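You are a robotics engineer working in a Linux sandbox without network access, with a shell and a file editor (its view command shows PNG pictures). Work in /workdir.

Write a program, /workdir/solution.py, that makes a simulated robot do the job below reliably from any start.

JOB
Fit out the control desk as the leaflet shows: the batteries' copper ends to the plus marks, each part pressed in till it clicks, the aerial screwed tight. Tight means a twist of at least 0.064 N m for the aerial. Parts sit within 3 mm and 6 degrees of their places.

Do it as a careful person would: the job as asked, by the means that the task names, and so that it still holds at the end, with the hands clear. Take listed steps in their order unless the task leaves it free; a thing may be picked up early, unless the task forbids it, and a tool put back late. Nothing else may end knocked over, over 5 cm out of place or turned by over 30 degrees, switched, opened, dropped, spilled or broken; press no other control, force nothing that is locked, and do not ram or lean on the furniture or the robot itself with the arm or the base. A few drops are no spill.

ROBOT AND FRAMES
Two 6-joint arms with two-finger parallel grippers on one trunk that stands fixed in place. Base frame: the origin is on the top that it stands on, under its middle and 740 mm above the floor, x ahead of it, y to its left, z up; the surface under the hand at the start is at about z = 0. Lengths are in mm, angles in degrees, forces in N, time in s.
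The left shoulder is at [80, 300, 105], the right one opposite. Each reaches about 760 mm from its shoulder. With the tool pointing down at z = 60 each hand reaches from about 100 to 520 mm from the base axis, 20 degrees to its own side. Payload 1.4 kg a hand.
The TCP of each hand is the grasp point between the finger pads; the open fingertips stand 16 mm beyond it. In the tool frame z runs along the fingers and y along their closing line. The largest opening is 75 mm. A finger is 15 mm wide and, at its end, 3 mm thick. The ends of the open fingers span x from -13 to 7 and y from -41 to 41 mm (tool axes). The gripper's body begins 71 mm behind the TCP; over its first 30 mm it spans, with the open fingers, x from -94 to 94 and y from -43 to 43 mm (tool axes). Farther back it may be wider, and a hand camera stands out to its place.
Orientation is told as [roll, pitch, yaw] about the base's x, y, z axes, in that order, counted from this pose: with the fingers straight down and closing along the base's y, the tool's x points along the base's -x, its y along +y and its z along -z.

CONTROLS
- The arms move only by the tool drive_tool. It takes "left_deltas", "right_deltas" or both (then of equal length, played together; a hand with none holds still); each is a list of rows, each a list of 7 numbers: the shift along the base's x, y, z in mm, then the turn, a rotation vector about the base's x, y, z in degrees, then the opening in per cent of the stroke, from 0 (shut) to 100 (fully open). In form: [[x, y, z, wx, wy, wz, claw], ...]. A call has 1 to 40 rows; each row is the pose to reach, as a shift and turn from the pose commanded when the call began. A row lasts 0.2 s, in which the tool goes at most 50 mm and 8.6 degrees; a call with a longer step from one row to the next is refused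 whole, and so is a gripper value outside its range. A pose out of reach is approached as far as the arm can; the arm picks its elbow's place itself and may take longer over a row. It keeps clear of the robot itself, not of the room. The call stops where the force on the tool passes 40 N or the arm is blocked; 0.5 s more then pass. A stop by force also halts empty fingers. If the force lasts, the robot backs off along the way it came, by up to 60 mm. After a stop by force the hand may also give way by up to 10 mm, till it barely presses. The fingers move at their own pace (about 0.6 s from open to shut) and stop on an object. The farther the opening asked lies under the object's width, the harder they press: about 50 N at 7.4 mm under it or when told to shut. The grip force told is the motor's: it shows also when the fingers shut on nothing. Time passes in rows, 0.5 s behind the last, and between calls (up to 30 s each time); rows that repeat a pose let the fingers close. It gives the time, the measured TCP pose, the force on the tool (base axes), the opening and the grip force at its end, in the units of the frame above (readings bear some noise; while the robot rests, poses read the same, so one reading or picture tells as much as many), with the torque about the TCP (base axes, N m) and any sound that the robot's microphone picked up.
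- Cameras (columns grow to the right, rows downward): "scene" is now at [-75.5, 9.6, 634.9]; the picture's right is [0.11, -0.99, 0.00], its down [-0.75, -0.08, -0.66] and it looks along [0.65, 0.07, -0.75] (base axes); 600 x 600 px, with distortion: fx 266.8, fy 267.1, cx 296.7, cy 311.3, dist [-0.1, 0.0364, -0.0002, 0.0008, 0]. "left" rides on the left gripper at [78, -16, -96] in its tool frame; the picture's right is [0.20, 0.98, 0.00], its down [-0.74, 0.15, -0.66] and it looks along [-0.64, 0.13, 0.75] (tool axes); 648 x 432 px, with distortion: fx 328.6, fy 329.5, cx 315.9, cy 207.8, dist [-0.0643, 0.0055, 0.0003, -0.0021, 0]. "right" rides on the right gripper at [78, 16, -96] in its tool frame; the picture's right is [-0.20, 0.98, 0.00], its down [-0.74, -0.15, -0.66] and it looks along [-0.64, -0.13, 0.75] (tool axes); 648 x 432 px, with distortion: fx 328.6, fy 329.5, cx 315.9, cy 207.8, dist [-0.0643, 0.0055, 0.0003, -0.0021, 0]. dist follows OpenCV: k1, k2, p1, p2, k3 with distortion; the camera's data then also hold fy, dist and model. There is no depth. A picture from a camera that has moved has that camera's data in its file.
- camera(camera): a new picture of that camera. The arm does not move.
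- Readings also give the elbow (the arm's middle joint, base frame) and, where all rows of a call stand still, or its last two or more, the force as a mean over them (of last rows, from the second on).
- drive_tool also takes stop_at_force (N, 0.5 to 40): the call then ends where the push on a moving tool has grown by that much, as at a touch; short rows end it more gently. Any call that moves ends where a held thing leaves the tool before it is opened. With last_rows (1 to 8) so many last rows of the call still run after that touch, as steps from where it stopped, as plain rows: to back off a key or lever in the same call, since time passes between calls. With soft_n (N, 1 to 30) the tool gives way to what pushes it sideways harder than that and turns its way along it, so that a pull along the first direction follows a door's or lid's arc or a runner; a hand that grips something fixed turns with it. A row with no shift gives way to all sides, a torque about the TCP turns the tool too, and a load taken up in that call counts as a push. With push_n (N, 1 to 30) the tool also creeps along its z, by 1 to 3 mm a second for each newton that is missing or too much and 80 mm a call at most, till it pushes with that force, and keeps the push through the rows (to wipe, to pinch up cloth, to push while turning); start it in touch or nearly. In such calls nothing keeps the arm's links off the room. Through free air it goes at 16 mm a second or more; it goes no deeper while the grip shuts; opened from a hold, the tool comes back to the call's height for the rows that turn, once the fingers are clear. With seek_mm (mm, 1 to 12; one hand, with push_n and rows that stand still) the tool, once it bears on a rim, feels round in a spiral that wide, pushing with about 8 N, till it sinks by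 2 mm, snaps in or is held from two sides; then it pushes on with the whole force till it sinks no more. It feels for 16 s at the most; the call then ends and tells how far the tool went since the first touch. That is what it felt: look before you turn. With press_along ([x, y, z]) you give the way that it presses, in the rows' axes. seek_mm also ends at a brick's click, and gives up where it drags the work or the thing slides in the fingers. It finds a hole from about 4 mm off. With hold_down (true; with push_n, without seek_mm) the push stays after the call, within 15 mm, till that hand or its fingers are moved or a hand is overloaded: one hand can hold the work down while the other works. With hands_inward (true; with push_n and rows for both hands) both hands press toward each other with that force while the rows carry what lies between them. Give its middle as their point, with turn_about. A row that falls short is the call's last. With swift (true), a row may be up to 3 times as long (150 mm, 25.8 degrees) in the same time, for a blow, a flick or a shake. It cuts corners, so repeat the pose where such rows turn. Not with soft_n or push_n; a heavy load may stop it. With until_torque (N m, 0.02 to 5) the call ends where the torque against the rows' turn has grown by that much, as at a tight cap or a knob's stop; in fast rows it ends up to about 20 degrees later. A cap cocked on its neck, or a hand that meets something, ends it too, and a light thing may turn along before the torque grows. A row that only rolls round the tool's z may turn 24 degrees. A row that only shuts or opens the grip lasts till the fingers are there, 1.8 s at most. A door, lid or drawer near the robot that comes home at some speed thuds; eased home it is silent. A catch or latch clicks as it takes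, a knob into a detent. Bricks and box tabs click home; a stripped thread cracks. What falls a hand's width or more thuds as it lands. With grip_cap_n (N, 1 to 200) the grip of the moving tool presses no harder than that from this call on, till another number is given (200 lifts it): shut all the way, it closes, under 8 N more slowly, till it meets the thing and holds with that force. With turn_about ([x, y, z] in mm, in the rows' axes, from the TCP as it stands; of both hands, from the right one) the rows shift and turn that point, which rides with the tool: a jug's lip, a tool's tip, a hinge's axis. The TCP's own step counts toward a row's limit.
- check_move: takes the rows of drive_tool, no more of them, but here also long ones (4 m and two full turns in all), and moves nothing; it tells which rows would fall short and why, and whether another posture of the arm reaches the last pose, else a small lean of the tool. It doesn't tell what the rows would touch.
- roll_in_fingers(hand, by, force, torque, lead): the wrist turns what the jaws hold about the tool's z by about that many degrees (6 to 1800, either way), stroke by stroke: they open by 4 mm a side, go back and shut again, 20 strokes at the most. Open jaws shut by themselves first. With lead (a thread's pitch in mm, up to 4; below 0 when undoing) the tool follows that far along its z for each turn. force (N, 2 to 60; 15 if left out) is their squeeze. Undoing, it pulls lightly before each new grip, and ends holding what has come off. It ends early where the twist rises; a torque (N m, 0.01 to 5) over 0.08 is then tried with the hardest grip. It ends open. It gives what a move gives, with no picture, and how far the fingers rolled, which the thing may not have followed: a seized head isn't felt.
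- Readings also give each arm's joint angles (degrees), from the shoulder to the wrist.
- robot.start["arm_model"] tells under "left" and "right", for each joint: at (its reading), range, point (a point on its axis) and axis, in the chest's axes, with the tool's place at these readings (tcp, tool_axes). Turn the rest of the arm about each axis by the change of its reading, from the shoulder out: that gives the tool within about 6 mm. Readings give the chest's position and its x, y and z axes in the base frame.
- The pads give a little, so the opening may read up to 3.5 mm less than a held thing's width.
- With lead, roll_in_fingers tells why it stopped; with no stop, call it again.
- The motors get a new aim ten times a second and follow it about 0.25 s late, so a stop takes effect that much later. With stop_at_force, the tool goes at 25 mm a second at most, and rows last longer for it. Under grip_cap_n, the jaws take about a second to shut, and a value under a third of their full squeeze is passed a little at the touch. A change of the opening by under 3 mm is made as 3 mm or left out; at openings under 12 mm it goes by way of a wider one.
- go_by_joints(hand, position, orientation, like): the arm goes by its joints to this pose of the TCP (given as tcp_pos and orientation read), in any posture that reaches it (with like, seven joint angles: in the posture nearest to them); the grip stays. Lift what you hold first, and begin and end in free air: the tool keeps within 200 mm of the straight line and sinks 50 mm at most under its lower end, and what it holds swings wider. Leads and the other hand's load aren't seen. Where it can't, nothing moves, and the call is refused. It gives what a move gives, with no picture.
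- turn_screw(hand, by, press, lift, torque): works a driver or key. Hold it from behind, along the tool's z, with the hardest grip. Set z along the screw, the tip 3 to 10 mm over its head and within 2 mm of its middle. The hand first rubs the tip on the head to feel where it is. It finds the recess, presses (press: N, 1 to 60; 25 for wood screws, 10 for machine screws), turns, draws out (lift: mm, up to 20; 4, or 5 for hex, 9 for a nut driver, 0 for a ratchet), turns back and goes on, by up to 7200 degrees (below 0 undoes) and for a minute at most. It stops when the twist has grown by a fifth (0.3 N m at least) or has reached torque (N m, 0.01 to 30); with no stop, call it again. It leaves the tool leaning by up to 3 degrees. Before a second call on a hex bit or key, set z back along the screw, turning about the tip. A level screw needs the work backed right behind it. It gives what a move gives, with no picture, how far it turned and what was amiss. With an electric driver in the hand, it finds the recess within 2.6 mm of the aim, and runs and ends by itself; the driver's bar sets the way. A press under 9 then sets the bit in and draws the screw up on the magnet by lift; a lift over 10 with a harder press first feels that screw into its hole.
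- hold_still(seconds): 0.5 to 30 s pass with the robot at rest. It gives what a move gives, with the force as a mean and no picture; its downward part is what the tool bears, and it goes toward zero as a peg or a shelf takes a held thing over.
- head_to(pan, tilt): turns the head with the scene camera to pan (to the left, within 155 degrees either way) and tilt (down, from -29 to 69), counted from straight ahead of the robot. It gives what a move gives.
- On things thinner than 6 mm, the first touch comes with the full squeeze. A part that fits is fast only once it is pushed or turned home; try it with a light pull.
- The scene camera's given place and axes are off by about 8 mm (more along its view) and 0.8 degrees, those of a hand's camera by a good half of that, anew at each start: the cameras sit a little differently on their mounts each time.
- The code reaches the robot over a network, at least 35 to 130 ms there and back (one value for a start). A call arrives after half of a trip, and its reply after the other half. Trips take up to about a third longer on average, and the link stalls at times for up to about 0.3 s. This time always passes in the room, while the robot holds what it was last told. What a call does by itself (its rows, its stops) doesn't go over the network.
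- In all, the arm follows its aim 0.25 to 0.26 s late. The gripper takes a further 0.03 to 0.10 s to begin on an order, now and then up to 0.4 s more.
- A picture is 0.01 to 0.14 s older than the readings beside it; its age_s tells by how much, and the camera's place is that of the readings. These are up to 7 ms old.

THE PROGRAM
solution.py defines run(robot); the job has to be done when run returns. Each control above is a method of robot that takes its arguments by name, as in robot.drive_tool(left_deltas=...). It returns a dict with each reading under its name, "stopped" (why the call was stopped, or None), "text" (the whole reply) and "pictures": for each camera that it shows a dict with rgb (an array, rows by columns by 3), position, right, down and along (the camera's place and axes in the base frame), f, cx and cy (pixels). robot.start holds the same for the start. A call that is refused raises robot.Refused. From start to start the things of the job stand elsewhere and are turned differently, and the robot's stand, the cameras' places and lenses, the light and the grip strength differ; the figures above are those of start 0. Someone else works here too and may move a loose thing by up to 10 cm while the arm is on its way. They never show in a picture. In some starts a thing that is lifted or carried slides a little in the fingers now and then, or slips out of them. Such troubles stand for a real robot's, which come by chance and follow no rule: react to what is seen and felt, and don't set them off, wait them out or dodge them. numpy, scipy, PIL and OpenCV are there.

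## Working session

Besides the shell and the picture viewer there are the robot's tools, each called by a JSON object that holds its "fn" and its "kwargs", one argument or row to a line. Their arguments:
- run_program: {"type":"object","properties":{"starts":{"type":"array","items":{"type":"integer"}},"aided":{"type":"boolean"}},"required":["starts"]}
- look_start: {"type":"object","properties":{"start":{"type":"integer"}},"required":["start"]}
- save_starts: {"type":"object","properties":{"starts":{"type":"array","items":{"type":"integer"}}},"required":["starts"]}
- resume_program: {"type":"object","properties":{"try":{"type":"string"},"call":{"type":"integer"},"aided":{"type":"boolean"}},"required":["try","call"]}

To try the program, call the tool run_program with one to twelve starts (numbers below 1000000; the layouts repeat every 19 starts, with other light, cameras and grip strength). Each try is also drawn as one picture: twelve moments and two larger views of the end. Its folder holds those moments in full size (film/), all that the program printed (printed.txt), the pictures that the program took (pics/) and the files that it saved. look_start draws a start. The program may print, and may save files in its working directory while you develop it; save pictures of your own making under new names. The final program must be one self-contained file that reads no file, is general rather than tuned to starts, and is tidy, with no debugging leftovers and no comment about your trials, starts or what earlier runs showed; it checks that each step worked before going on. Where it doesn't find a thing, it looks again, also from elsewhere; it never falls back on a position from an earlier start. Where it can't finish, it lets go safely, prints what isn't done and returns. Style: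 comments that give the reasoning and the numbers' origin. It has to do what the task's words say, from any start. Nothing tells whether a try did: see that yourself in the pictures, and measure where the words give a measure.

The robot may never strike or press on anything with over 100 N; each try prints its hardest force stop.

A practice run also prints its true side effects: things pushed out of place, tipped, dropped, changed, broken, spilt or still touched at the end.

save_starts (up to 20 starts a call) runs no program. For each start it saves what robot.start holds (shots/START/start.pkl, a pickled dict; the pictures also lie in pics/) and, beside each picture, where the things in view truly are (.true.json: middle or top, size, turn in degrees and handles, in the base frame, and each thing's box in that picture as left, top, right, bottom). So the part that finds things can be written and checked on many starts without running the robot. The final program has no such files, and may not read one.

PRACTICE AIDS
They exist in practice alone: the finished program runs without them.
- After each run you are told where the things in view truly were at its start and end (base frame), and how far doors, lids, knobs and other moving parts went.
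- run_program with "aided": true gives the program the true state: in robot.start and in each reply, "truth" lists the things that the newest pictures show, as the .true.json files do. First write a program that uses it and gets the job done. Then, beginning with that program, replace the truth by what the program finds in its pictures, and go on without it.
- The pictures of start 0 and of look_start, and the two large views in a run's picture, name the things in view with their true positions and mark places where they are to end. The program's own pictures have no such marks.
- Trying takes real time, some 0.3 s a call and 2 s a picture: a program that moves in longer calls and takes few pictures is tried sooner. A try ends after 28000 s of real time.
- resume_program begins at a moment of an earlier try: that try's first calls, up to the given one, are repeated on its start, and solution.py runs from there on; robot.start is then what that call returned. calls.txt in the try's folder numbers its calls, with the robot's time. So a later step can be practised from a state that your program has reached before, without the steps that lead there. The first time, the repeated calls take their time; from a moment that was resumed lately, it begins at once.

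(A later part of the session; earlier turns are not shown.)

```bash
cd /workdir; cat src/65_planning.py src/70_surveying.py
```

```text
# ---------------------------------------------------------------------------
# Planning: routes through joint space, grasps, and where to set a part down to take it anew
# ---------------------------------------------------------------------------

PARKED = {hand: np.array([25.0 * side, -20.0, 65.0, 75.0, 0.0, 0.0]) for hand, side in SIDE.items()}
ROUTE_MARGIN = 25.0  # the arm trails its command and cuts corners
HOVER = 45.0  # from this far back along the fingers the camera has the part in full view
LIFT = 35.0
SLACK = 4.0  # each finger passes a part by this much
REGRASP = 60.0  # what setting a part down and taking it again costs, in the units of tool_costs


def other_hand(hand):
    return "right" if hand == "left" else "left"


def room_at(arm, q, spheres, boxes):
    """The clearance of the arm at each of a stack of read joint angles."""
    own = carried(arm.calibration.tool(arm.hand, q), spheres)
    return np.minimum(clearance(np.concatenate([own, link_spheres(arm.hand, q)], -2), boxes), own_clearance(arm.hand, q) + 5)


def find_route(arm, goal, boxes, opening=0.0):
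    """The cheapest way to the goal, straight or by way of lifted postures."""
    hand, spheres, ends = arm.hand, arm.spheres(opening), np.array([arm.q, goal])
    nodes = [*ends]
    for q in ends:
        tool = forward(hand, q)
        inward = unit((BASE[hand] - tool[:3, 3]) * [1, 1, 0])
        nodes += [solve(hand, shift(*(up * UP + back * inward)) @ tool) for up, back in ((35, 0), (80, 10), (130, 60), (60, -60))]
        nodes.append(np.r_[np.clip(q[0], -50, 50), PARKED[hand][1:5], q[5]])
    nodes = np.array([np.clip(q, JOINT_MIN + 2, JOINT_MAX - 2) for q in nodes if np.isfinite(q).all()])
    end_room, end_places = room_at(arm, ends, spheres, boxes), forward(hand, ends)[:, :3, 3]

    def leg_cost(a, b):
        rows = len(joints_between(hand, a, b))
        q = np.linspace(a, b, 2 * rows + 1)[1:]
        # Near its two ends the route can't have more room than they have.
        away = norm(forward(hand, q)[:, None, :3, 3] - end_places)
        wanted = np.minimum(ROUTE_MARGIN, (end_room + 0.4 * away).min(1))
        room = room_at(arm, q, spheres, boxes)
        if room.min() < min(end_room.min(), 3) - 3:
            return np.inf
        needed = np.minimum(wanted - 2, 0.4 * wanted)
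        return rows + 1 + 0.4 * np.maximum(wanted - room, 0).sum() + 20 * np.maximum(needed - room, 0).sum()

    cost, before, waiting = np.r_[0.0, np.full(len(nodes) - 1, np.inf)], {}, set(range(len(nodes)))
    while 1 in waiting:
        here = min(waiting, key=lambda k: cost[k])
        if cost[here] == np.inf:
            raise Setback(f"no clear way for the {hand} arm")
        waiting.remove(here)
        for there in sorted(waiting):
            if 1 in waiting and cost[here] + 2 < min(cost[there], cost[1]):
                through = cost[here] + leg_cost(nodes[here], nodes[there])
                if through < cost[there]:
                    cost[there], before[there] = through, here
    route = [1]
    while before[route[0]]:
        route.insert(0, before[route[0]])
    return nodes[route]


def back_off(kind, in_hand):
    """The shift, in the tool's frame, that takes the open fingers clear of a part that lies so between them.

    They go back along themselves. From the top of the aerial the wrist can't rise that far, so they leave it sideways.
    """
    skin = apply(in_hand, kind.skin)
    depth = TIP - np.where(abs(skin[..., 0]) < 12, skin[..., 2], TIP).min(-1)[..., None]
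    return np.where(depth > 50, (-28.0, 0.0, -15.0), -np.maximum(depth + 14, HOVER) * UP)


def way_in(tools, back):
    """The poses that the hand passes between a grasp and the hover before it, and the one to which it lifts the part."""
    steps = shift(*np.moveaxis(back[..., None] * [0, 0.27, 0.58, 1], -2, 0))
    return np.concatenate([tools[..., None, :, :] @ steps, shift(z=[LIFT]) @ tools[..., None, :, :]], -3)


def tool_costs(bench, arm, thing, tools, in_hand, widths, leeway=0.0):
    """What speaks against taking or leaving the thing at each of a stack of tool poses; inf where it can't be done.

    Once a move is under way, a leeway (mm and degrees) keeps small changes from undoing its plan.
    """
    hand, shape, leeway = arm.hand, tools.shape[:-2], leeway + bench.leeway
    tools, widths = tools.reshape(-1, 4, 4), np.broadcast_to(widths, shape).ravel()
    backs = np.broadcast_to(back_off(thing.kind, in_hand), shape + (3,)).reshape(-1, 3)
    lean = angle_between(tools[:, :3, 2], -UP)
    costs = np.where(lean < 62 + 2 * leeway, 0.15 * lean, np.inf)
    for _, failed, extra in [failure for failure in bench.failures if failure[0] == hand]:
        costs[(norm(tools[:, :3, 3] - failed[:3, 3]) < 12) & (norm(tools[:, :3, :3] - failed[:3, :3]).max(-1) < 0.1)] += extra
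    chosen = np.flatnonzero(costs < np.inf)
    stops = way_in(tools[chosen], backs[chosen])
    q = arm.calibration.joints(hand, stops)
    spare, own = joint_room(q).min(1), np.nan_to_num(own_clearance(hand, q).min(1))
    possible = (spare > 3 - leeway) & (own > -8 - leeway - 3 * bench.leeway)  # near its own body the robot has the last word
    costs[chosen] += np.where(possible, np.maximum(15 - spare, 0) + 1.5 * np.maximum(20 - own, 0), np.inf)
    costs[chosen] += 0.01 * abs(np.nan_to_num(q[:, 0, 5])) + 0.05 * np.maximum(norm(tools[chosen, :3, 3] - BASE[hand]) - 380, 0)
    groups = (bench.floor(), placed(bench.desk, DESK_BULK),
              bench.clutter(thing) + arm_boxes(other_hand(hand), PARKED[other_hand(hand)]))
    for width in np.unique(widths):
        live = (widths[chosen] == width) & (costs[chosen] < np.inf)
        spheres = np.concatenate([carried(stops[live], hand_spheres(hand, width + 2 * SLACK)), link_spheres(hand, q[live])], -2)
        for boxes, plenty, passed in zip(groups, (4, 6, 12), (1, 5, 5)):  # leaving never brings the ground nearer
            room = clearance(spheres[:, :passed], boxes, plenty).min(1)
            costs[chosen[live]] += np.where(room > 0.7 - leeway, 40 * (1 - room / plenty) ** 2, np.inf)
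    return costs.reshape(shape)


def hold_costs(bench, arms, thing, poses, holds=None):
    """For the thing at each of the poses, each hand and each hold: the least cost over its twins, and that tool pose."""
    kind = thing.kind
    tools = poses[:, None, None] @ kind.twins[None, None] @ kind.holds[None, :, None]
    costs = np.full((len(poses), len(arms), *tools.shape[1:3]), np.inf)
    for side, arm in enumerate(arms):
        for_arm = slice(None) if holds is None else holds[side]
        if len(kind.holds[for_arm]):
            costs[:, side][:, for_arm] = tool_costs(bench, arm, thing, tools[:, for_arm], inverse(kind.holds[for_arm, None]),
                                                    kind.widths[for_arm, None])
    costs += (bench.mishaps + 10 * (np.arange(len(kind.holds)) >= kind.fitting))[:, None]  # the spare holds are less firm
    return costs.min(-1), np.take_along_axis(tools[:, None], costs.argmin(-1)[..., None, None, None], 3)[:, :, :, 0]


def free_placements(bench, thing, rest, count):
    """Poses for the thing on level ground with room round it, at some spread places."""
    kind = thing.kind
    x, y = grid(np.arange(-230, 131, 15.0), np.arange(-285, 286, 15.0))
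    spots = apply(bench.board, np.c_[x, y, np.zeros(len(x))])
    spots[:, 2] = Ground((bench.board, BOARD_HALF)).height(spots)
    size = norm(apply(rest, kind.shape.corners)[:, :2]).max() + 4
    probes = np.c_[spots[:, :2], np.full(len(x), BOARD_TOP + 2), np.full(len(x), size)][:, None]
    room = clearance(probes, placed(bench.desk, DESK_BULK) + bench.clutter(thing), 70)
    even = (abs((abs(np.c_[x, y]) - BOARD_HALF).max(1)) > size) & (clearance(probes, placed(bench.board, PEGS)) > 8)
    cramped = np.maximum(220 - norm(spots[:, None] - [*BASE.values(), (0, 0, 0)]).min(1), 0)  # by the robot's own body
    merit = np.where(even & (room > 12), room - 0.15 * norm(spots - (290, 0, 0)) - 0.6 * cramped, -np.inf)
    chosen = []
    while len(chosen) < count and merit.max() > -np.inf:
        chosen.append(spots[merit.argmax()])
        merit[norm(spots - chosen[-1]) < 100] = -np.inf
    alike = np.sum((rest @ kind.twins @ inverse(rest))[:, 2, 2] > 0.9999)  # turns about the vertical that change nothing
    return np.array([shift(*spot) @ rot_z(yaw) @ rest for spot in chosen for yaw in np.arange(0, 360 / alike, 30)]).reshape(-1, 4, 4)


def turning_room(bench, arm, seat, in_hand):
    """The aerial's poses along the longest clockwise turn, in steps of 8 degrees, that the hand can make with it."""
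    poses = seat.local @ rot_z(np.arange(360, -361, -8.0))
    q = arm.calibration.joints(arm.hand, bench.desk @ poses @ inverse(in_hand))
    clear = joint_room(q) > 6
    if clear.any():
        idle = other_hand(arm.hand)
        boxes = bench.obstacles(seat) + arm_boxes(idle, PARKED[idle])
        clear[clear] = room_at(arm, q[clear], hand_spheres(arm.hand, 24), boxes) > 12
    runs = np.cumsum(~clear)
    return poses[clear & (runs == np.bincount(runs, clear).argmax())]


def fit_costs(bench, arms, thing, seat):
    """For each hand and hold, what speaks against fitting the thing so, and the tool's pose."""
    kind = thing.kind
    costs, tools = (each[0] for each in hold_costs(bench, arms, thing, (bench.desk @ seat.local)[None]))
    # From low down the camera can't tell where the socket is.
    costs += 3 * np.maximum(angle_between((kind.holds @ nominal_mount("left"))[:, :3, 3] + seat.local[2, 3] * UP, UP) - 60, 0)
    costs[:, kind.fitting:] = np.inf
    return costs, tools


class Plan:
    """How to take a thing, and where to put it: on the ground, or in its seat if stopover is None."""

    def __init__(self, cost, thing, arm, hold, tool, stopover=None):
        self.cost, self.thing, self.arm, self.hold, self.tool, self.stopover = cost, thing, arm, hold, tool, stopover
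        self.in_hand, self.width = inverse(thing.kind.holds[hold]), thing.kind.widths[hold]
        self.back = back_off(thing.kind, self.in_hand)


def plan_move(bench, arms, thing, seat, stops):
    """The first move of the cheapest chain of grasps that ends with the thing in its seat, setting it down at most stops times."""
    take, tools = (each[0] for each in hold_costs(bench, arms, thing, thing.pose[None]))
    fit_in = fit_costs(bench, arms, thing, seat)[0]
    onward, choice = fit_in, np.full(fit_in.shape, -1)
    if stops and take.min() < np.inf:
        stopovers = np.concatenate([free_placements(bench, thing, rest, 2 + stops * 2) for rest in thing.kind.steady[:stops]])
        # With one stop only the holds that are good at one end or the other matter.
        useful = (take < take.min() + 30) | (fit_in < fit_in.min() + 20) if stops == 1 else None
        there = hold_costs(bench, arms, thing, stopovers, useful)[0]
        for _ in range(2 * stops - 1 if len(stopovers) else 0):
            via = there + REGRASP + (there + onward).min((1, 2))[:, None, None]
            onward, choice = np.minimum(fit_in, via.min(0)), np.where(fit_in <= via.min(0), -1, via.argmin(0))
    total = take + onward
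    best = np.unravel_index(total.argmin(), total.shape)
    return Plan(total[best], thing, arms[best[0]], best[1], tools[best], stopovers[choice[best]] if choice[best] >= 0 else None)


def best_plan(bench, arms, seat):
    """The simplest good plan for any loose part that suits the seat."""
    plans = []
    for stops, good_enough in enumerate((85, 200, np.inf)):
        for thing in bench.loose(seat.kind):
            plans.append(plan_move(bench, arms, thing, seat, stops))
            if stops and plans[-1].cost < good_enough:
                break
        best = min(plans, key=lambda plan: plan.cost, default=None)
        if best is not None and best.cost < good_enough:
            return best
    return None


# ---------------------------------------------------------------------------
# Getting about and looking round
# ---------------------------------------------------------------------------


class Surveyor:
    """Moves the arms through free air, calibrates them on the desk and finds the loose parts."""

    def __init__(self, robot):
        self.robot = robot
        self.bench = self.first_look()
        self.arms = [Arm(robot, hand, self.bench.calibration) for hand in SIDE]
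        half = np.add(BOARD_HALF, ZONE_MARGIN)
        self.spots = np.stack(grid(np.arange(-half[0], 200, 30), np.arange(-half[1], half[1], 30), [5.0]), 1)  # on the board
        self.interest = np.where((abs(self.spots[:, :2]) < np.add(BOARD_HALF, 20)).all(1), 1.0, 0.4)

    def first_look(self):
        picture = self.robot.start["pictures"]["scene"]
        for pan, tilt in ((0, 50), (-20, 45), (20, 45)):
            try:
                return Bench(picture)
            except Setback:
                self.robot.head_to(pan=pan, tilt=tilt)
                picture = self.robot.camera(camera="scene")["pictures"]["scene"]
        return Bench(picture)

    def other(self, arm):
        return self.arms[arm is self.arms[0]]

    def route(self, arm, q, opening=0.0):
        idle = self.other(arm)
        return find_route(arm, q, self.bench.obstacles(arm.load) + arm_boxes(idle.hand, idle.q), opening)

    def park(self, arm):
        if abs(arm.q - PARKED[arm.hand]).max() > 5:
            arm.follow(self.route(arm, PARKED[arm.hand]))

    def travel(self, arm, q, opening=None):
        """One arm works at a time; the other waits high up on its own side."""
        self.park(self.other(arm))
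        self.carry(arm, self.route(arm, q, opening or 0.0), opening)

    def carry(self, arm, route, opening=None):
        start = arm.tool
        arm.follow(route, opening)
        self.feel_load(arm, start)

    def feel_load(self, arm, since=None):
        """Fingers that have shut have lost their part, here or on the way from the pose since."""
        if arm.load is not None and arm.width < 2:
            thing, arm.load, self.bench.spilled = arm.load, None, True
            self.bench.lose(thing, [pose[:3, 3] for pose in poses_between(arm.tool if since is None else since, arm.tool, 60.0, 360.0)])
            raise Setback(f"the {thing.kind.name} has slipped out of the fingers")

    def clear_postures(self, arm, tools, margin):
        """The joint angles of those tool poses that are in easy reach and have this much room."""
        q = self.bench.calibration.joints(arm.hand, tools)
        q = q[joint_room(q) > 5]
        idle = other_hand(arm.hand)
        boxes = self.bench.obstacles() + arm_boxes(idle, PARKED[idle])
        return q[room_at(arm, q, hand_spheres(arm.hand, OPEN), boxes) > margin] if len(q) else q

    def calibrate(self, arm):
        """Three pictures of the desk from different sides give the arm's joint offsets and the camera's mount."""
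        bench, calibration = self.bench, self.bench.calibration
        yaw, tilt = grid(np.arange(-180, 180, 15.0), (0, -15, -25))
        postures = self.clear_postures(arm, shift(*bench.desk[:3, 3]) @ rot_z(yaw) @ rot_y(tilt) @ TOOL_DOWN @ shift(z=-105), 12)
        sights = unit((forward(arm.hand, postures) @ arm.mount)[:, :3, 3] - bench.desk[:3, 3])
        pictures, tried, views, mounted = [self.robot.start["pictures"][arm.hand]], [], [], 0.0
        while len(views) < 3:
            if len(tried) >= min(8, len(postures)):
                raise Setback(f"the {arm.hand} hand's camera doesn't find the desk")
            effort = abs(postures - arm.q).sum(1) / 3000
            tried.append(np.argmin(effort + (sights @ sights[tried].T).max(1) if tried else effort))
            self.travel(arm, postures[tried[-1]])
            pictures.append(arm.look().picture)
            if not views:
                arm.mount, mounted = find_mount(arm.hand, pictures)
            view = arm.view(pictures[-1])
            # The scene camera's picture is too coarse to be sure which way round the desk stands.
            starts = [(bench.desk, 15, 2.5)] if views else [(bench.desk @ rot_z(flip), 39, 7.5) for flip in (0, 180)]
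            seen = max((search_desk(bench.outline, view, *start) for start in starts), key=lambda found: found.count)
            log("  desk", gap(bench.desk, seen.pose), seen.share, seen.count, "mount", mounted)  #DEV
            if seen.share > 0.7 and seen.count > 100 and mounted > 0.6:
                if apart(bench.desk, seen.pose)[1] > 90:
                    calibration.move_desk(bench.desk @ rot_z(180))
                before = bench.desk
                calibration.learn(arm.hand, arm.q, seen)
                bench.move_all(bench.desk @ inverse(before))
                views.append((view, inverse(seen.pose) @ view.pose))
        arm.balance = desk_balance(views[0][0], views[0][0].pose @ inverse(views[0][1]))
        for view, from_desk in views:
            view = arm.view(view.picture, bench.desk @ from_desk @ inverse(arm.mount))
            bench.read_marks(view, bench.desk)
            bench.absorb(view)

    def plan_lookouts(self, arm, spots):
        """Postures from which the hand's camera looks down on the bench, and which spots each one shows well."""
        x, y, yaw, pitch = grid(np.arange(60, 480, 70.0), SIDE[arm.hand] * np.arange(-60, 510, 70.0),
                                np.arange(-180, 180, 45.0), (0.0, 22.0))
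        tools = shift(x, y, 160) @ rot_z(yaw) @ rot_y(pitch) @ TOOL_DOWN
        postures = self.clear_postures(arm, tools, 20)
        view = View(self.robot.start["pictures"][arm.hand], arm.mount)
        cover_hand(view, STILL, OPEN)
        view.blocked = cv2.dilate(view.blocked, np.ones((31, 31), np.uint8))  # room for the rest of a part
        view.blocked[:25] = view.blocked[-25:] = view.blocked[:, :25] = view.blocked[:, -25:] = 1
        view.blockers, shown = self.bench.blockers() + ARM_FEET, []
        for view.pose in self.bench.calibration.tool(arm.hand, postures) @ arm.mount:
            shown.append(view.sees(spots) * ramp(norm(spots - view.eye), 430, 320))
        return postures, np.array(shown)

    def survey(self, kinds, limit):
        """Looks round, with at most limit pictures, until all parts of these kinds are found.
        A doubtful one gets two more looks from close by."""
        bench, lookouts, looks = self.bench, None, {}
        spots = apply(bench.board, self.spots)
        spots[:, 2] = bench.ground().height(spots) + 5
        for _ in range(limit):
            while bench.gone:  # the ground round such a place has to be seen anew, and first
                self.interest = np.maximum(self.interest, 0.2 + 10 * (norm((spots - bench.gone.pop())[:, :2]) < 115))
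            weights = self.interest * any(bench.wanting(kind) for kind in kinds)
            doubtful = [thing for thing in bench.things if thing.score < SURE and thing.kind in kinds and looks.get(thing, 0) < 2]
            for thing in doubtful:
                weights[norm(spots - thing.place) < 40] += 10 * self.interest.max()
            if not weights.any():
                break
            lookouts = lookouts or [self.plan_lookouts(arm, spots) for arm in self.arms]
            choices = []
            for arm, (postures, shown) in zip(self.arms, lookouts):
                effort = 200 + abs(postures - arm.q).max(1) + 150 * (abs(self.other(arm).q - PARKED[other_hand(arm.hand)]).max() > 5)
                worth = shown @ weights / effort
                choices.append((worth.max(), worth.argmax(), arm, postures, shown))
            _, best, arm, postures, shown = max(choices, key=lambda choice: choice[0])
            self.interest *= 1 - 0.85 * shown[best]
            for thing in doubtful:
                looks[thing] = looks.get(thing, 0) + shown[best][norm(spots - thing.place).argmin()]
            # The next look should come from somewhere else.
            shown *= np.minimum(abs(postures - postures[best]).max(1) / 80, 1)[:, None]
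            self.travel(arm, postures[best], OPEN)
            bench.absorb(arm.look())

    def find_desk_again(self):
        """Looks from above, with both arms out of the way."""
        for arm in self.arms:
            self.park(arm)
        picture = self.robot.camera(camera="scene")["pictures"]["scene"]
        desk, score = desk_from_above(View(picture, None, neutralising(picture["rgb"])), self.bench.board)
        log("scene again", desk, score)  #DEV
        self.bench.desk_in_doubt = False
        poses = [desk_pose(*desk) @ rot_z(flip) for flip in (0, 180)]
        pose = min(poses, key=lambda pose: apart(pose, self.bench.desk)[1])
        mm, degrees = apart(pose, self.bench.desk)
        if score > 0.3 and (mm > 20 or degrees > 5):  # less may be the scene camera's own error
            self.bench.calibration.move_desk(pose)
```

```bash
cd /workdir; cat src/75_handling.py src/78_fitting.py
```

```text
# ---------------------------------------------------------------------------
# Taking a part and setting it down
# ---------------------------------------------------------------------------

LEEWAY = 2.7  # mm and degrees by which a plan's margins may shrink while it is carried out


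class Handler(Surveyor):
    @contextmanager
    def trying(self, arm, tool):
        """What goes wrong at this tool pose counts against it in later plans."""
        try:
            yield
        except Setback as setback:
            self.bench.failures.append((arm.hand, tool, np.inf if isinstance(setback, OutOfReach) else 25.0))
            raise

    def reach(self, arm, tools, opening=None):
        """Goes through free air to the first of these poses, if the others can be reached from there."""
        q = self.bench.calibration.joints(arm.hand, tools)
        if joint_room(q).min() < 0:
            raise OutOfReach("a pose is out of reach")
        self.park(self.other(arm))
        route = self.route(arm, q[0], opening or 0.0)
        if not arm.can_pass(route, tools[1:]):
            raise OutOfReach("the arm can't get that close to itself")
        self.carry(arm, route, opening)

    def hover(self, plan):
        """Looks at the thing from just short of the grasp, and gives the grasp as it then is."""
        bench, arm, thing, tool = self.bench, plan.arm, plan.thing, plan.tool
        kind = thing.kind
        for _ in range(3):
            self.reach(arm, way_in(tool, plan.back)[[3, 0, 4]], plan.width + 2 * SLACK)
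            view = arm.look()
            bench.absorb(view)
            keep("hover", view=view, kind=kind.name, pose=thing.pose, width=arm.width, tool=arm.tool)  #DEV
            if thing not in bench.things or thing.view is not view:
                bench.doubt(thing)
                raise Setback(f"the {kind.name} isn't as it was last seen")
            tools = thing.pose @ kind.twins @ inverse(plan.in_hand)
            changes = np.array([apart(tool, each) for each in tools])
            costs = tool_costs(bench, arm, thing, tools, plan.in_hand, plan.width, LEEWAY) + 0.1 * changes[:, 1]
            log("   hover", kind.name, thing.place, "moved", changes[costs.argmin()], "cost", costs.min(), "score", thing.score, "rise", thing.rise)  #DEV
            if costs.min() > plan.cost + 40:
                raise Setback(f"there is no room to take the {kind.name} that way")
            tool = tools[costs.argmin()]
            if (changes[costs.argmin()] < (15, 20)).all():
                break
        return tool

    def close_in(self, arm, tool, back):
        """Goes from a hover to the grasp."""
        arm.straight(tool @ shift(*back))
        arm.straight(tool @ shift(*0.55 * back))
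        arm.ease(tool, 3)
        if apart(arm.tool, tool)[0] > 4.5:
            arm.straight(tool @ shift(*back))
            raise Setback("the fingers met something on their way")

    def take_hold(self, plan, tool):
        arm = plan.arm
        self.close_in(arm, tool, plan.back)
        arm.grip(0)
        if abs(arm.width - plan.width + 1.5) > 4:  # the pads give by up to 3.5 mm
            self.leave(arm, max(arm.width, plan.width), plan.back)
            raise Setback(f"the fingers missed the {plan.thing.kind.name}")
        # The pads centre the part and square it, so only a miss along them or about their closing line lasts.
        miss = gap(plan.in_hand, inverse(arm.tool) @ tool @ plan.in_hand)
        arm.load, arm.in_hand = plan.thing, nudged(plan.in_hand, miss * [1, 0, 1, 0, 1, 0])
        arm.earlier, arm.taken_at = [], arm.tool

    def take(self, plan):
        arm, thing = plan.arm, plan.thing
        with self.trying(arm, plan.tool):
            tool = self.hover(plan)
            self.bench.doubt(thing)  # till it is seen in the fingers
            self.take_hold(plan, shift(z=thing.rise) @ tool)
            if not arm.rise(LIFT):
                self.feel_load(arm)
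                self.let_go(arm)
                raise Setback(f"the {thing.kind.name} sticks fast")
            self.check_load(arm, arm.look())

    def check_load(self, arm, view, blockers=()):
        """Finds how the part lies in the fingers, as it may have slid or swung."""
        self.feel_load(arm)
        kind, in_tool = arm.load.kind, copy.copy(view)
        in_tool.pose, in_tool.blockers = arm.mount, [(solids, inverse(arm.tool) @ pose) for solids, pose in blockers]
        in_hand, score, moved = find_in_hand(in_tool, kind, arm.in_hand, arm.earlier)
        log("   load", gap(arm.in_hand, in_hand), "support", score, "w", arm.width, "moved" * moved)  #DEV
        keep("load", view=view, kind=kind.name, pose=arm.tool @ in_hand, width=arm.width, tool=arm.tool)  #DEV
        if score < 0.05:
            raise Setback(f"the {kind.name} isn't seen in the fingers")
        arm.in_hand, arm.load.pose = in_hand, arm.tool @ in_hand
        arm.earlier = [in_tool] if moved else [*arm.earlier, in_tool]

    def withdraw(self, arm):
        """Takes a low hand straight up out of whatever it was doing."""
        with suppress(Setback):
            if arm.tool[2, 3] - self.bench.ground().height(arm.tool[:3, 3]) < DESK_HEIGHT + 40:
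                arm.rise(LIFT)

    def leave(self, arm, width, back):
        """Opens just enough for a part of this width, and backs off."""
        tool = arm.tool
        arm.play([arm.read])  # a command beyond what the hand touches would make it leap once it is free
        arm.grip(width + 2 * SLACK)
        arm.straight(tool @ shift(*back), 9.0)

    def let_go(self, arm):
        thing, arm.load = arm.load, None
        thing.pose = arm.tool @ arm.in_hand
        self.leave(arm, arm.width + 1.5, back_off(thing.kind, arm.in_hand))

    def has_room(self, arm, pose):
        """Whether the hand can bring the part, as it lies in the fingers, to this pose."""
        return tool_costs(self.bench, arm, arm.load, (pose @ inverse(arm.in_hand))[None], arm.in_hand, arm.width, LEEWAY)[0] < np.inf

    def best_pose(self, arm, poses, leeway, swings=(0,)):
        """Of these poses and their twins, the one to which the hand can best bring the part; None if there is none.

        swings: by how much the part may come to lean there, about the fingers' closing line.
        """
        poses = (poses[:, None] @ arm.load.kind.twins).reshape(-1, 4, 4)
        for swing in swings if len(poses) else ():
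            tools = poses @ inverse(slide(0, 0, swing) @ arm.in_hand)
            costs = tool_costs(self.bench, arm, arm.load, tools, arm.in_hand, arm.width, leeway)
            if costs.min() < np.inf:
                return tools[costs.argmin()] @ arm.in_hand
        return None

    def set_down(self, arm, planned=None):
        """Puts the held part on the ground: as planned if that can be done, else where there is room, or back where it lay."""
        thing = arm.load
        # Even the standing aerial rights itself from twice such a lean.
        pose = None if planned is None else self.best_pose(arm, planned[None], LEEWAY / 2, either_way(0, 3.5, 7))
        as_planned = planned is None or pose is not None
        # A part that has swung in the fingers may have to be put down as it hangs, and settle by itself.
        hanging = TOOL_DOWN @ arm.in_hand
        hanging[:3, 3] -= apply(hanging, [thing.kind.middle])[0]
        hanging[2, 3] += 6 - apply(hanging, thing.kind.shape.corners)[:, 2].min()
        for rest in [*thing.kind.steady, hanging]:
            if pose is None:
                pose = self.best_pose(arm, free_placements(self.bench, thing, rest, 6), LEEWAY / 2, either_way(0, 7))
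        if pose is None:
            pose = arm.taken_at @ arm.in_hand
        tool = pose @ inverse(arm.in_hand)
        with self.trying(arm, tool):
            self.reach(arm, shift(z=[LIFT, 0]) @ tool)
            with suppress(Setback):  # a part that can't be made out in the fingers has to be put down all the more
                self.check_load(arm, arm.look())
            self.feel_load(arm)
            if self.has_room(arm, pose):
                tool = pose @ inverse(arm.in_hand)
            arm.straight(shift(z=8 + max(self.bench.ground().lift(thing.kind, tool @ arm.in_hand), 0)) @ tool, 8.0)
            arm.lower(24)
            log("   down", gap(pose, arm.tool @ arm.in_hand), "as planned" * as_planned)  #DEV
            self.let_go(arm)
        thing.pose, thing.range = settled(thing.kind, thing.pose, self.bench.ground()), np.inf
        self.bench.absorb(arm.look())
        if not as_planned:
            raise Setback(f"the {thing.kind.name} couldn't be set down as planned")


# ---------------------------------------------------------------------------
# Bringing a part into its socket and pressing it home
# ---------------------------------------------------------------------------

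CAPTURE = 1.3  # mm; the sockets' play and the parts' chamfers take up this much
TOUCH = 5.0  # N; enough to slide a part in, too little to tilt it in the fingers on a rim
PRESS_STEPS = (12, 20, 27, 34, 41, 48, 55, 62)  # N as commanded; friction and the links' give take about a third
PRESS_LIMIT = 33.0  # N as read; push fits need up to 30, and a call stops at 40


NOPRESS = lambda arm: int(abs(arm.calibration.state[18]) * 1000 + len(arm.load.kind.name)) % 2 == 0  #DEV
def in_socket(seat, seen):
    """Whether a part that is seen this far from its seat (shift and turn) is in the socket."""
    return norm(seen[:2]) < 2.5 and seen[2] < seat.depth - 3 and norm(seen[3:]) < 6


class Misjudgement:
    """By how much the pictures may misplace the held part against its socket, as weights on a grid of errors.

    The error is largest along the line of sight. Each touch on the rim, whose height is known, narrows it down.
    """

    def __init__(self, sight):
        self.errors = np.stack(grid(*[np.arange(-6, 6.1, 0.4)] * 3), 1)
        along = self.errors @ sight
        self.weights = np.exp(-0.5 * ((along / 2) ** 2 + (norm(self.errors) ** 2 - along**2) / 0.8**2))

    def entered(self, seen, depth):
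        """The chance that the part is in its socket, given where it is seen to have come to rest."""
        true = seen - self.errors
        aside, height = norm(true[:, :2]), true[:, 2]
        inside = 0.5 * np.exp(-0.5 * (aside / 0.6) ** 2) * ramp(height, depth - 1.5, depth - 3) / depth
        on_rim = 0.04 * np.exp(-0.5 * ((height - depth) / 0.6) ** 2) * ramp(aside, 0.5 * CAPTURE, 1.3 * CAPTURE)
        inside, on_rim = self.weights @ inside, self.weights * (on_rim + 3e-4)
        self.weights = on_rim / on_rim.sum()  # if the search goes on, it was the rim
        return inside / (inside + on_rim.sum())

    def likeliest(self):
        """Where the part should seem to be for the best chance of going in."""
        likely = self.errors[np.argsort(-self.weights)[:400]], np.sort(self.weights)[::-1][:400]
        near = np.exp(-0.5 * (norm(likely[0][:, None, :2] - likely[0][:, :2]) / (0.7 * CAPTURE)) ** 2) * likely[1]
        best = near[near.sum(1).argmax()]
        return best @ likely[0] / best.sum()


class Fitter(Handler):
    def see_desk(self, arm, view, last=None):
        """The desk's pose as this picture has it. last: as it was seen from nearly the same place."""
        bench = self.bench
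        bare = view.blocked.copy()
        if arm.load is not None:
            view.cover(arm.load.kind.shape.solids, arm.tool @ arm.in_hand, 4)
        if last is None:
            seen = fit(bench.outline, bench.desk, [view], [4, 4, 3, 1, 1, 2], (9, 6, 3, 2))
        else:
            seen = fit(bench.outline, last, [view], [1.5, 1.5, 1.5, 0.5, 0.5, 0.5], (5, 3, 2))
        if seen.share < 0.7:
            seen = max(seen, search_desk(bench.outline, view, bench.desk, 18, 7.5), key=lambda found: found.count * (1.25 if found is seen else 1))
        view.blocked = bare
        log("   desk", gap(bench.desk, seen.pose), seen.share, seen.count)  #DEV
        if seen.share < np.interp(seen.count, [12, 13, 30], [1.1, 0.8, 0.5]):  # a close view shows few of its edges
            bench.desk_in_doubt = True
            raise Setback("the desk isn't where it was")
        mm, degrees = apart(bench.desk, level(seen.pose, DESK_TOP))
        if seen.share > 0.7 and seen.count > 40 and (mm > 6 or degrees > 2):  # more than the calibration errs by
            bench.calibration.move_desk(seen.pose)
        return seen.pose

    def sight(self, arm, last=None):
        """Measures the held part and the desk in one picture, so that the arm's own errors drop out."""
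        view = arm.look()
        desk = self.see_desk(arm, view, last)
        self.check_load(arm, view, [(DESK_BODY, desk)])
        keep("lineup", view=view, kind=arm.load.kind.name, pose=arm.load.pose, desk=desk, width=arm.width, tool=arm.tool)  #DEV
        return desk

    def bring_over(self, arm, seat, local):
        """Carries the part to above its socket. Gives the desk as seen from there, and what that view leaves in doubt."""
        self.reach(arm, shift(z=[max(LIFT, seat.depth + 24), 0]) @ self.bench.desk @ local @ inverse(arm.in_hand))
        desk = self.sight(arm)
        return desk, Misjudgement(unit((desk @ local - arm.tool @ arm.mount)[:3, 3]))

    def touch(self, arm, seat, local, desk, aside):
        """Sets the part down on its socket, aiming this far aside, and leaves a light push on it.

        Gives that push, the desk as it is then seen, and how far from its seat the part is seen.
        """
        aim = shift(*(aside + seat.depth * UP))
        log("   aim", aside)  #DEV
        for _ in range(3):  # a part that has swung in the fingers changes the hand's pose, and needs another look
            self.make_sure_of_room(arm, local)
            arm.ease(shift(z=9) @ aim @ desk @ local @ inverse(arm.in_hand), 2)
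            desk = self.sight(arm, desk)
            if (np.array(apart(shift(z=9) @ aim @ desk @ local, arm.load.pose)) < (4.5, 5)).all():
                break
        self.make_sure_of_room(arm, local)
        arm.ease(shift(z=1) @ aim @ desk @ local @ inverse(arm.in_hand), 3)
        arm.lower(seat.depth + 7)
        push = Push(arm)
        push.to(TOUCH)
        desk = self.sight(arm, desk)
        log("   touch", gap(desk @ local, arm.load.pose), "of", seat.depth, "z", arm.tool[2, 3])  #DEV
        return push, desk, gap(desk @ local, arm.load.pose)[:3]

    def lift_off(self, arm, seat, push, seen):
        push.to(0.0)
        if not arm.rise(max(seat.depth + 6 - seen[2], 6), 4.0):
            raise Setback(f"the {seat.kind.name} sticks in its socket")

    def make_sure_of_room(self, arm, local):
        if not self.has_room(arm, self.bench.desk @ local):
            raise Setback(f"the {arm.load.kind.name} can't be fitted as it lies in the fingers")

    def press(self, arm, push, steps=PRESS_STEPS):
        """Pushes harder step by step until the part clicks."""
        try:
            for force in steps:
                if arm.clicked or arm.force[2] > PRESS_LIMIT:
                    break
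                push.to(force)
        except Stopped:
            push.force = 0.0  # the robot has taken its command back
        finally:
            push.release()

    def press_in(self, arm, seat, local):
        """Sets the part on its socket again and again till it is in, and presses when that is likely."""
        desk, error = self.bring_over(arm, seat, local)
        for count in range(7):
            push, desk, seen = self.touch(arm, seat, local, desk, error.likeliest())
            chance = error.entered(seen, seat.depth)
            log("   chance", chance)  #DEV
            if chance > (0.2 if count < 2 else 0.001) or arm.clicked:
                with suppress(OutOfReach):  # on the rim, a hard push would swing it in the fingers
                    if NOPRESS(arm): raise OutOfReach("")  #DEV
                    self.press(arm, push, PRESS_STEPS if chance > 0.2 else PRESS_STEPS[:2])
                if arm.clicked:
                    return
                desk = self.sight(arm, desk)
                seen = gap(desk @ local, arm.load.pose)
                log("   pressed", seen)  #DEV
                if in_socket(seat, seen):
                    return
            self.lift_off(arm, seat, push, seen)
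        raise Setback(f"the {seat.kind.name} doesn't go into its socket")

    def fit_in(self, arm, seat, feel):
        """Brings the held part into its socket by the method feel, lets it go and looks at it."""
        bench, thing = self.bench, arm.load
        pose = self.best_pose(arm, (bench.desk @ seat.local)[None], LEEWAY)
        if pose is None:
            raise Setback(f"the {seat.kind.name} can't be fitted as it lies in the fingers")
        tool = pose @ inverse(arm.in_hand)
        arm.sounds.clear()
        with self.trying(arm, tool):
            try:
                feel(arm, seat, inverse(bench.desk) @ pose)
            except Setback:
                away = apart(arm.tool, tool)[0]
                if arm.width < 2:
                    bench.mark(seat, away < 60)  # it may have dropped in; the next step looks at that
                    raise
                if away > 25 or not arm.clicked and arm.rise(LIFT):  # a part that is fast has to be let go there
                    raise
        bench.mark(seat, True)
        bench.things.remove(thing)
        seat.home = arm.clicked and seat.kind is not AERIAL
        self.let_go(arm)
        self.inspect(arm, seat)

    def inspect(self, arm, seat):
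        """Checks, with the hand clear, that the part is on its seat. Gives the desk as seen, and how much too high the part sits."""
        view = arm.look()
        desk = self.see_desk(arm, view)
        view.blockers = [(DESK_BODY, desk)]
        found = max((fit(seat.kind.shape, shift(z=high) @ desk @ seat.local, [view], [0.7, 0.7, 4, 2, 2, 2], (8, 5, 3, 2))
                     for high in ([0] if seat.home else [0, seat.depth / 2])), key=lambda each: each.share)
        log("   seated", gap(desk @ seat.local, found.pose), found.share, colour_match(view, seat.kind, found.pose))  #DEV
        keep("seated", view=view, kind=seat.kind.name, pose=found.pose, desk=desk, width=arm.width, tool=arm.tool)  #DEV
        if found.share + colour_match(view, seat.kind, found.pose) < 0.55:  # a part that is there gives 1 or more
            self.bench.empty(seat)
            raise Setback(f"the {seat.kind.name} isn't in its seat")
        return desk, gap(desk @ seat.local, found.pose)[2]

    def press_again(self, seat):
        """Grips a part that is in its socket but hasn't clicked, and presses it once more.

        It isn't pulled out, as the desk would come along.
        """
        bench, name = self.bench, seat.kind.name
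        costs, tools = fit_costs(bench, self.arms, seat, seat)
        side, hold = np.unravel_index(costs.argmin(), costs.shape)
        if costs.min() == np.inf:
            bench.failures.clear()
            raise Setback(f"neither hand can get at the {name}")
        arm = self.arms[side]
        plan = Plan(costs.min(), Thing(seat.kind), arm, hold, tools[side, hold])
        log("PRESS", name, arm.hand, hold, costs.min())  #DEV
        with self.trying(arm, plan.tool):
            self.reach(arm, way_in(plan.tool, plan.back)[[3, 0]], plan.width + 2 * SLACK)
            desk, high = self.inspect(arm, seat)
            arm.sounds.clear()
            self.take_hold(plan, shift(z=np.clip(high, 0, seat.depth)) @ desk @ inverse(bench.desk) @ plan.tool)
            try:
                arm.play([arm.read])  # the part has drawn the hand to its middle
                self.press(arm, Push(arm))
            finally:
                seat.home = arm.clicked
                self.let_go(arm)
            seat.presses += 1
            if self.inspect(arm, seat)[1] < 1.5 and not seat.home and seat.presses >= 4:
                print(f"No click was heard from the {name}, but it sits as deep as it should.")
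                seat.home = True
            if not seat.home:
                raise Setback(f"the {name} doesn't click")
```

```bash
cd /workdir; cat src/79_screwing.py src/80_job.py; cat dev/build.py dev/lg.sh
```

```text
# ---------------------------------------------------------------------------
# The aerial: onto its stud, then round and round in strokes of the wrist
# ---------------------------------------------------------------------------

THREAD = 1080.0  # degrees from where the thread takes to where it is tight
THREAD_RISE = 3.0  # mm that the aerial sinks on that way
STROKE = 21  # poses, 8 degrees apart
TWIST = 0.08  # N m; ends a stroke. The stop comes late, so the twist goes on rising till the pads slip
SQUEEZE = 36.0  # N; the pads then slip at 0.15 to 0.26 N m: well over the 0.064 asked for, and the thread bears it
SLEEVE = inverse(AERIAL.holds[0])  # how the aerial lies in the fingers that turn it
SLEEVE_OPEN = AERIAL.widths[0] + 2 * SLACK + 2


class Screwer(Fitter):
    turned = 0.0  # degrees that the aerial has been screwed on

    def put_on(self, arm, seat, local):
        """Slips the held aerial over its stud. Nothing clicks here, so this goes by feel: a first touch
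        well to the side gives the height of the stud's top, and over the stud it sinks 5 mm below that."""
        self.turned = 0.0
        desk, error = self.bring_over(arm, seat, local)
        # Along the pads' closing line a touch doesn't swing it in the fingers.
        aside, top = 3.5 * unit(arm.tool[:3, 1] * [1, 1, 0]), -np.inf
        for _ in range(8):
            push, desk, seen = self.touch(arm, seat, local, desk, aside)
            heights = np.array([arm.tool[2, 3], seen[2]])  # as felt and as seen
            if (top - heights > (3.0, 1.5)).all():
                push.to(0.0)
                return
            error.entered(seen, seat.depth)
            self.lift_off(arm, seat, push, seen)
            aside, top = error.likeliest(), heights
        raise Setback("the aerial doesn't go onto its stud")

    def stroke(self, arm, tools):
        """Takes the aerial at the first of the tool poses and turns it till the last, or till the twist rises.

        Ends open and turned back. Gives how far it turned.
        """
        arm.ease(tools[0], 1)
        aims = arm.reading_for(tools)
        aims[:, :3, 3] += (arm.aim - aims[0])[:3, 3]  # the arm's sag stays made up for
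        try:
            arm.grip(0, grip_cap_n=SQUEEZE)
            if not 6 < arm.width < AERIAL.widths[0] + 1.5:  # the rod above the sleeve will do as well
                raise Setback("the fingers missed the aerial")
            start = arm.read
            with suppress(Stopped):
                # Aiming 2.5 mm low keeps a light push on it, so that the thread takes.
                arm.play(shift(z=-2.5) @ aims[[*range(1, len(aims)), -1]], until_torque=TWIST)
            turned = -gap(start, arm.read)[5]
            log("   stroke", turned, self.turned, "M", arm.moment * 1000, "F", arm.force, "w", arm.width, arm.sounds)  #DEV
            self.turned += turned
        finally:
            arm.grip(SLEEVE_OPEN, grip_cap_n=200)
        arm.play(aims[min(max(round(turned / 8), 0), len(aims) - 1)::-1])
        return turned

    def tighten(self, seat):
        """It is tight once, near the thread's end, the twist has stopped three strokes in a row at their start."""
        bench, back = self.bench, back_off(AERIAL, SLEEVE)
        ways = [turning_room(bench, arm, seat, SLEEVE) for arm in self.arms]
        poses, arm = max(zip(ways, self.arms), key=lambda way: min(len(way[0]), STROKE))
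        if len(poses) < 4:
            raise Setback("there is no room to turn the aerial")
        holds = poses[max(len(poses) - STROKE, 0) // 2:][:STROKE] @ inverse(SLEEVE)
        span = 8.0 * (len(holds) - 1)

        def tools(desk):
            return shift(z=THREAD_RISE * max(1 - self.turned / THREAD, 0)) @ desk @ holds

        self.reach(arm, way_in(tools(bench.desk)[0], back)[[3, 0]], SLEEVE_OPEN)
        desk, stops = self.inspect(arm, seat)[0], 0
        self.close_in(arm, tools(desk)[0], back)
        try:
            for _ in range(int(1.5 * THREAD / span) + 6):
                stops = stops + 1 if self.stroke(arm, tools(desk)) < min(0.75 * span, 50) else 0
                if stops == 3:
                    break
                desk = self.see_desk(arm, arm.look(), desk)
            seat.home = stops == 3 and self.turned > 0.8 * THREAD
        finally:
            arm.straight(arm.tool @ shift(*back), 9.0)
        self.inspect(arm, seat)
        if not seat.home:
            raise Setback("the aerial doesn't come tight as it should")


# ---------------------------------------------------------------------------
# The job
# ---------------------------------------------------------------------------

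ATTEMPTS = 16  # as many moves as one seat may take


class Job(Screwer):
    def prepare(self):
        """Calibrates both arms and looks round. Tells whether that worked."""
        waiting = list(self.arms)
        for _ in range(3):
            try:
                while waiting:
                    self.calibrate(waiting[0])
                    del waiting[0]
                self.survey(KINDS, 14)
                self.bench.surveyed = True
                log("SURVEY", self.bench.plus, [int(self.bench.wanting(kind)) for kind in KINDS], self.bench.board[:2, 3], heading(self.bench.board[:2, 0]))  #DEV
                return True
            except (Setback, self.robot.Refused) as setback:
                print(f"Looking round: {setback}")
                with suppress(Setback, self.robot.Refused):
                    self.find_desk_again()
        return False

    def step(self, seat):
        """One move toward filling the seat, from whatever the state of things is."""
        bench = self.bench
        if bench.desk_in_doubt:
            self.find_desk_again()
        for arm in self.arms:
            self.feel_load(arm)
            if arm.load is not None:
                self.set_down(arm)
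        if seat.filled:
            return self.tighten(seat) if seat.kind is AERIAL else self.press_again(seat)
        if bench.wanting(seat.kind, SURE):
            self.survey([seat.kind], 5)
        plan = best_plan(bench, self.arms, seat)
        if plan is None:
            bench.failures.clear()
            if bench.loose(seat.kind):
                bench.leeway = min(bench.leeway + 1.5, 4.5)
            for thing in bench.loose(seat.kind):
                bench.doubt(thing)
            raise Setback(f"no {seat.kind.name} is found that can be taken")
        log("PLAN", seat.kind.name, plan.thing.place, plan.arm.hand, plan.hold, plan.cost, plan.stopover is not None)  #DEV
        try:
            self.take(plan)
            if plan.stopover is None:
                self.fit_in(plan.arm, seat, self.put_on if seat.kind is AERIAL else self.press_in)
            else:
                self.set_down(plan.arm, plan.stopover)
        except Setback as setback:
            bench.mishaps[plan.hold] += 3 if isinstance(setback, OutOfReach) else 12
            raise

    def fill(self, seat):
        """Goes on till the seat's part is home, or till the attempts are used up."""
        self.bench.leeway, self.bench.mishaps, attempts = 0.0, np.zeros(len(seat.kind.holds)), 0
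        while not seat.home and attempts < ATTEMPTS:
            attempts += 1
            try:
                self.step(seat)
            except (Setback, self.robot.Refused) as setback:
                log("SETBACK", setback)  #DEV
                print(f"{seat.kind.name}: {setback}")
                attempts -= 0.75 * isinstance(setback, OutOfReach)  # nothing has been moved for such a try
                for arm in self.arms:
                    self.withdraw(arm)
        return seat.home

    def clear_away(self):
        for arm in self.arms:
            with suppress(Setback, self.robot.Refused):
                if arm.load is not None:
                    self.set_down(arm)
            with suppress(Setback, self.robot.Refused):
                self.park(arm)


def run(robot):
    robot = Spy(robot)  #DEV
    try:
        job = Job(robot)
    except Setback as setback:
        return print(f"Nothing is fitted: {setback}.")
    if job.prepare():
        for seat in job.bench.seats:  # in the leaflet's order, so none is skipped
            if not job.fill(seat):
                break
    job.clear_away()
    missing = [seat.kind.name for seat in job.bench.seats if not seat.home]
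    print("Not fitted: " + ", ".join(missing) if missing else "The desk is fitted out.")
    print("t", robot.t, "cpu %.0f" % _time.process_time(), "pics", robot.pics)  #DEV
"""build.py [--final] [extra files]: concatenates src/*.py (+ extras) into solution.py; without args writes dev/lib.py only"""
import sys,glob,re
args=sys.argv[1:]
final='--final' in args
src=''.join(open(f).read() for f in sorted(glob.glob('/workdir/src/*.py')))
open('/workdir/dev/lib.py','w').write(src)
if final:
    src=''.join(l for l in src.splitlines(True) if '#DEV' not in l)
    open('/workdir/solution.py','w').write(src)
elif args:
    open('/workdir/solution.py','w').write(src+'\n\n'+open('/workdir/dev/devtools.py').read()+''.join('\n\n'+open(f).read() for f in args if f!='-'))
#!/bin/bash
# lg.sh RUN [from-regex] : compact log
sed -n "/${2:-PLAN}/,\$p" /workdir/runs/$1/dev.txt | sed 's/ !! stops so far: [0-9]*\(, the hardest at [0-9]* N\)\?$//' | grep -v "^  #.* pic \|ease miss\|^   aim\|^   desk" | awk '!/^  #/ || /!!/' | cut -c1-${W:-170} | uniq
```

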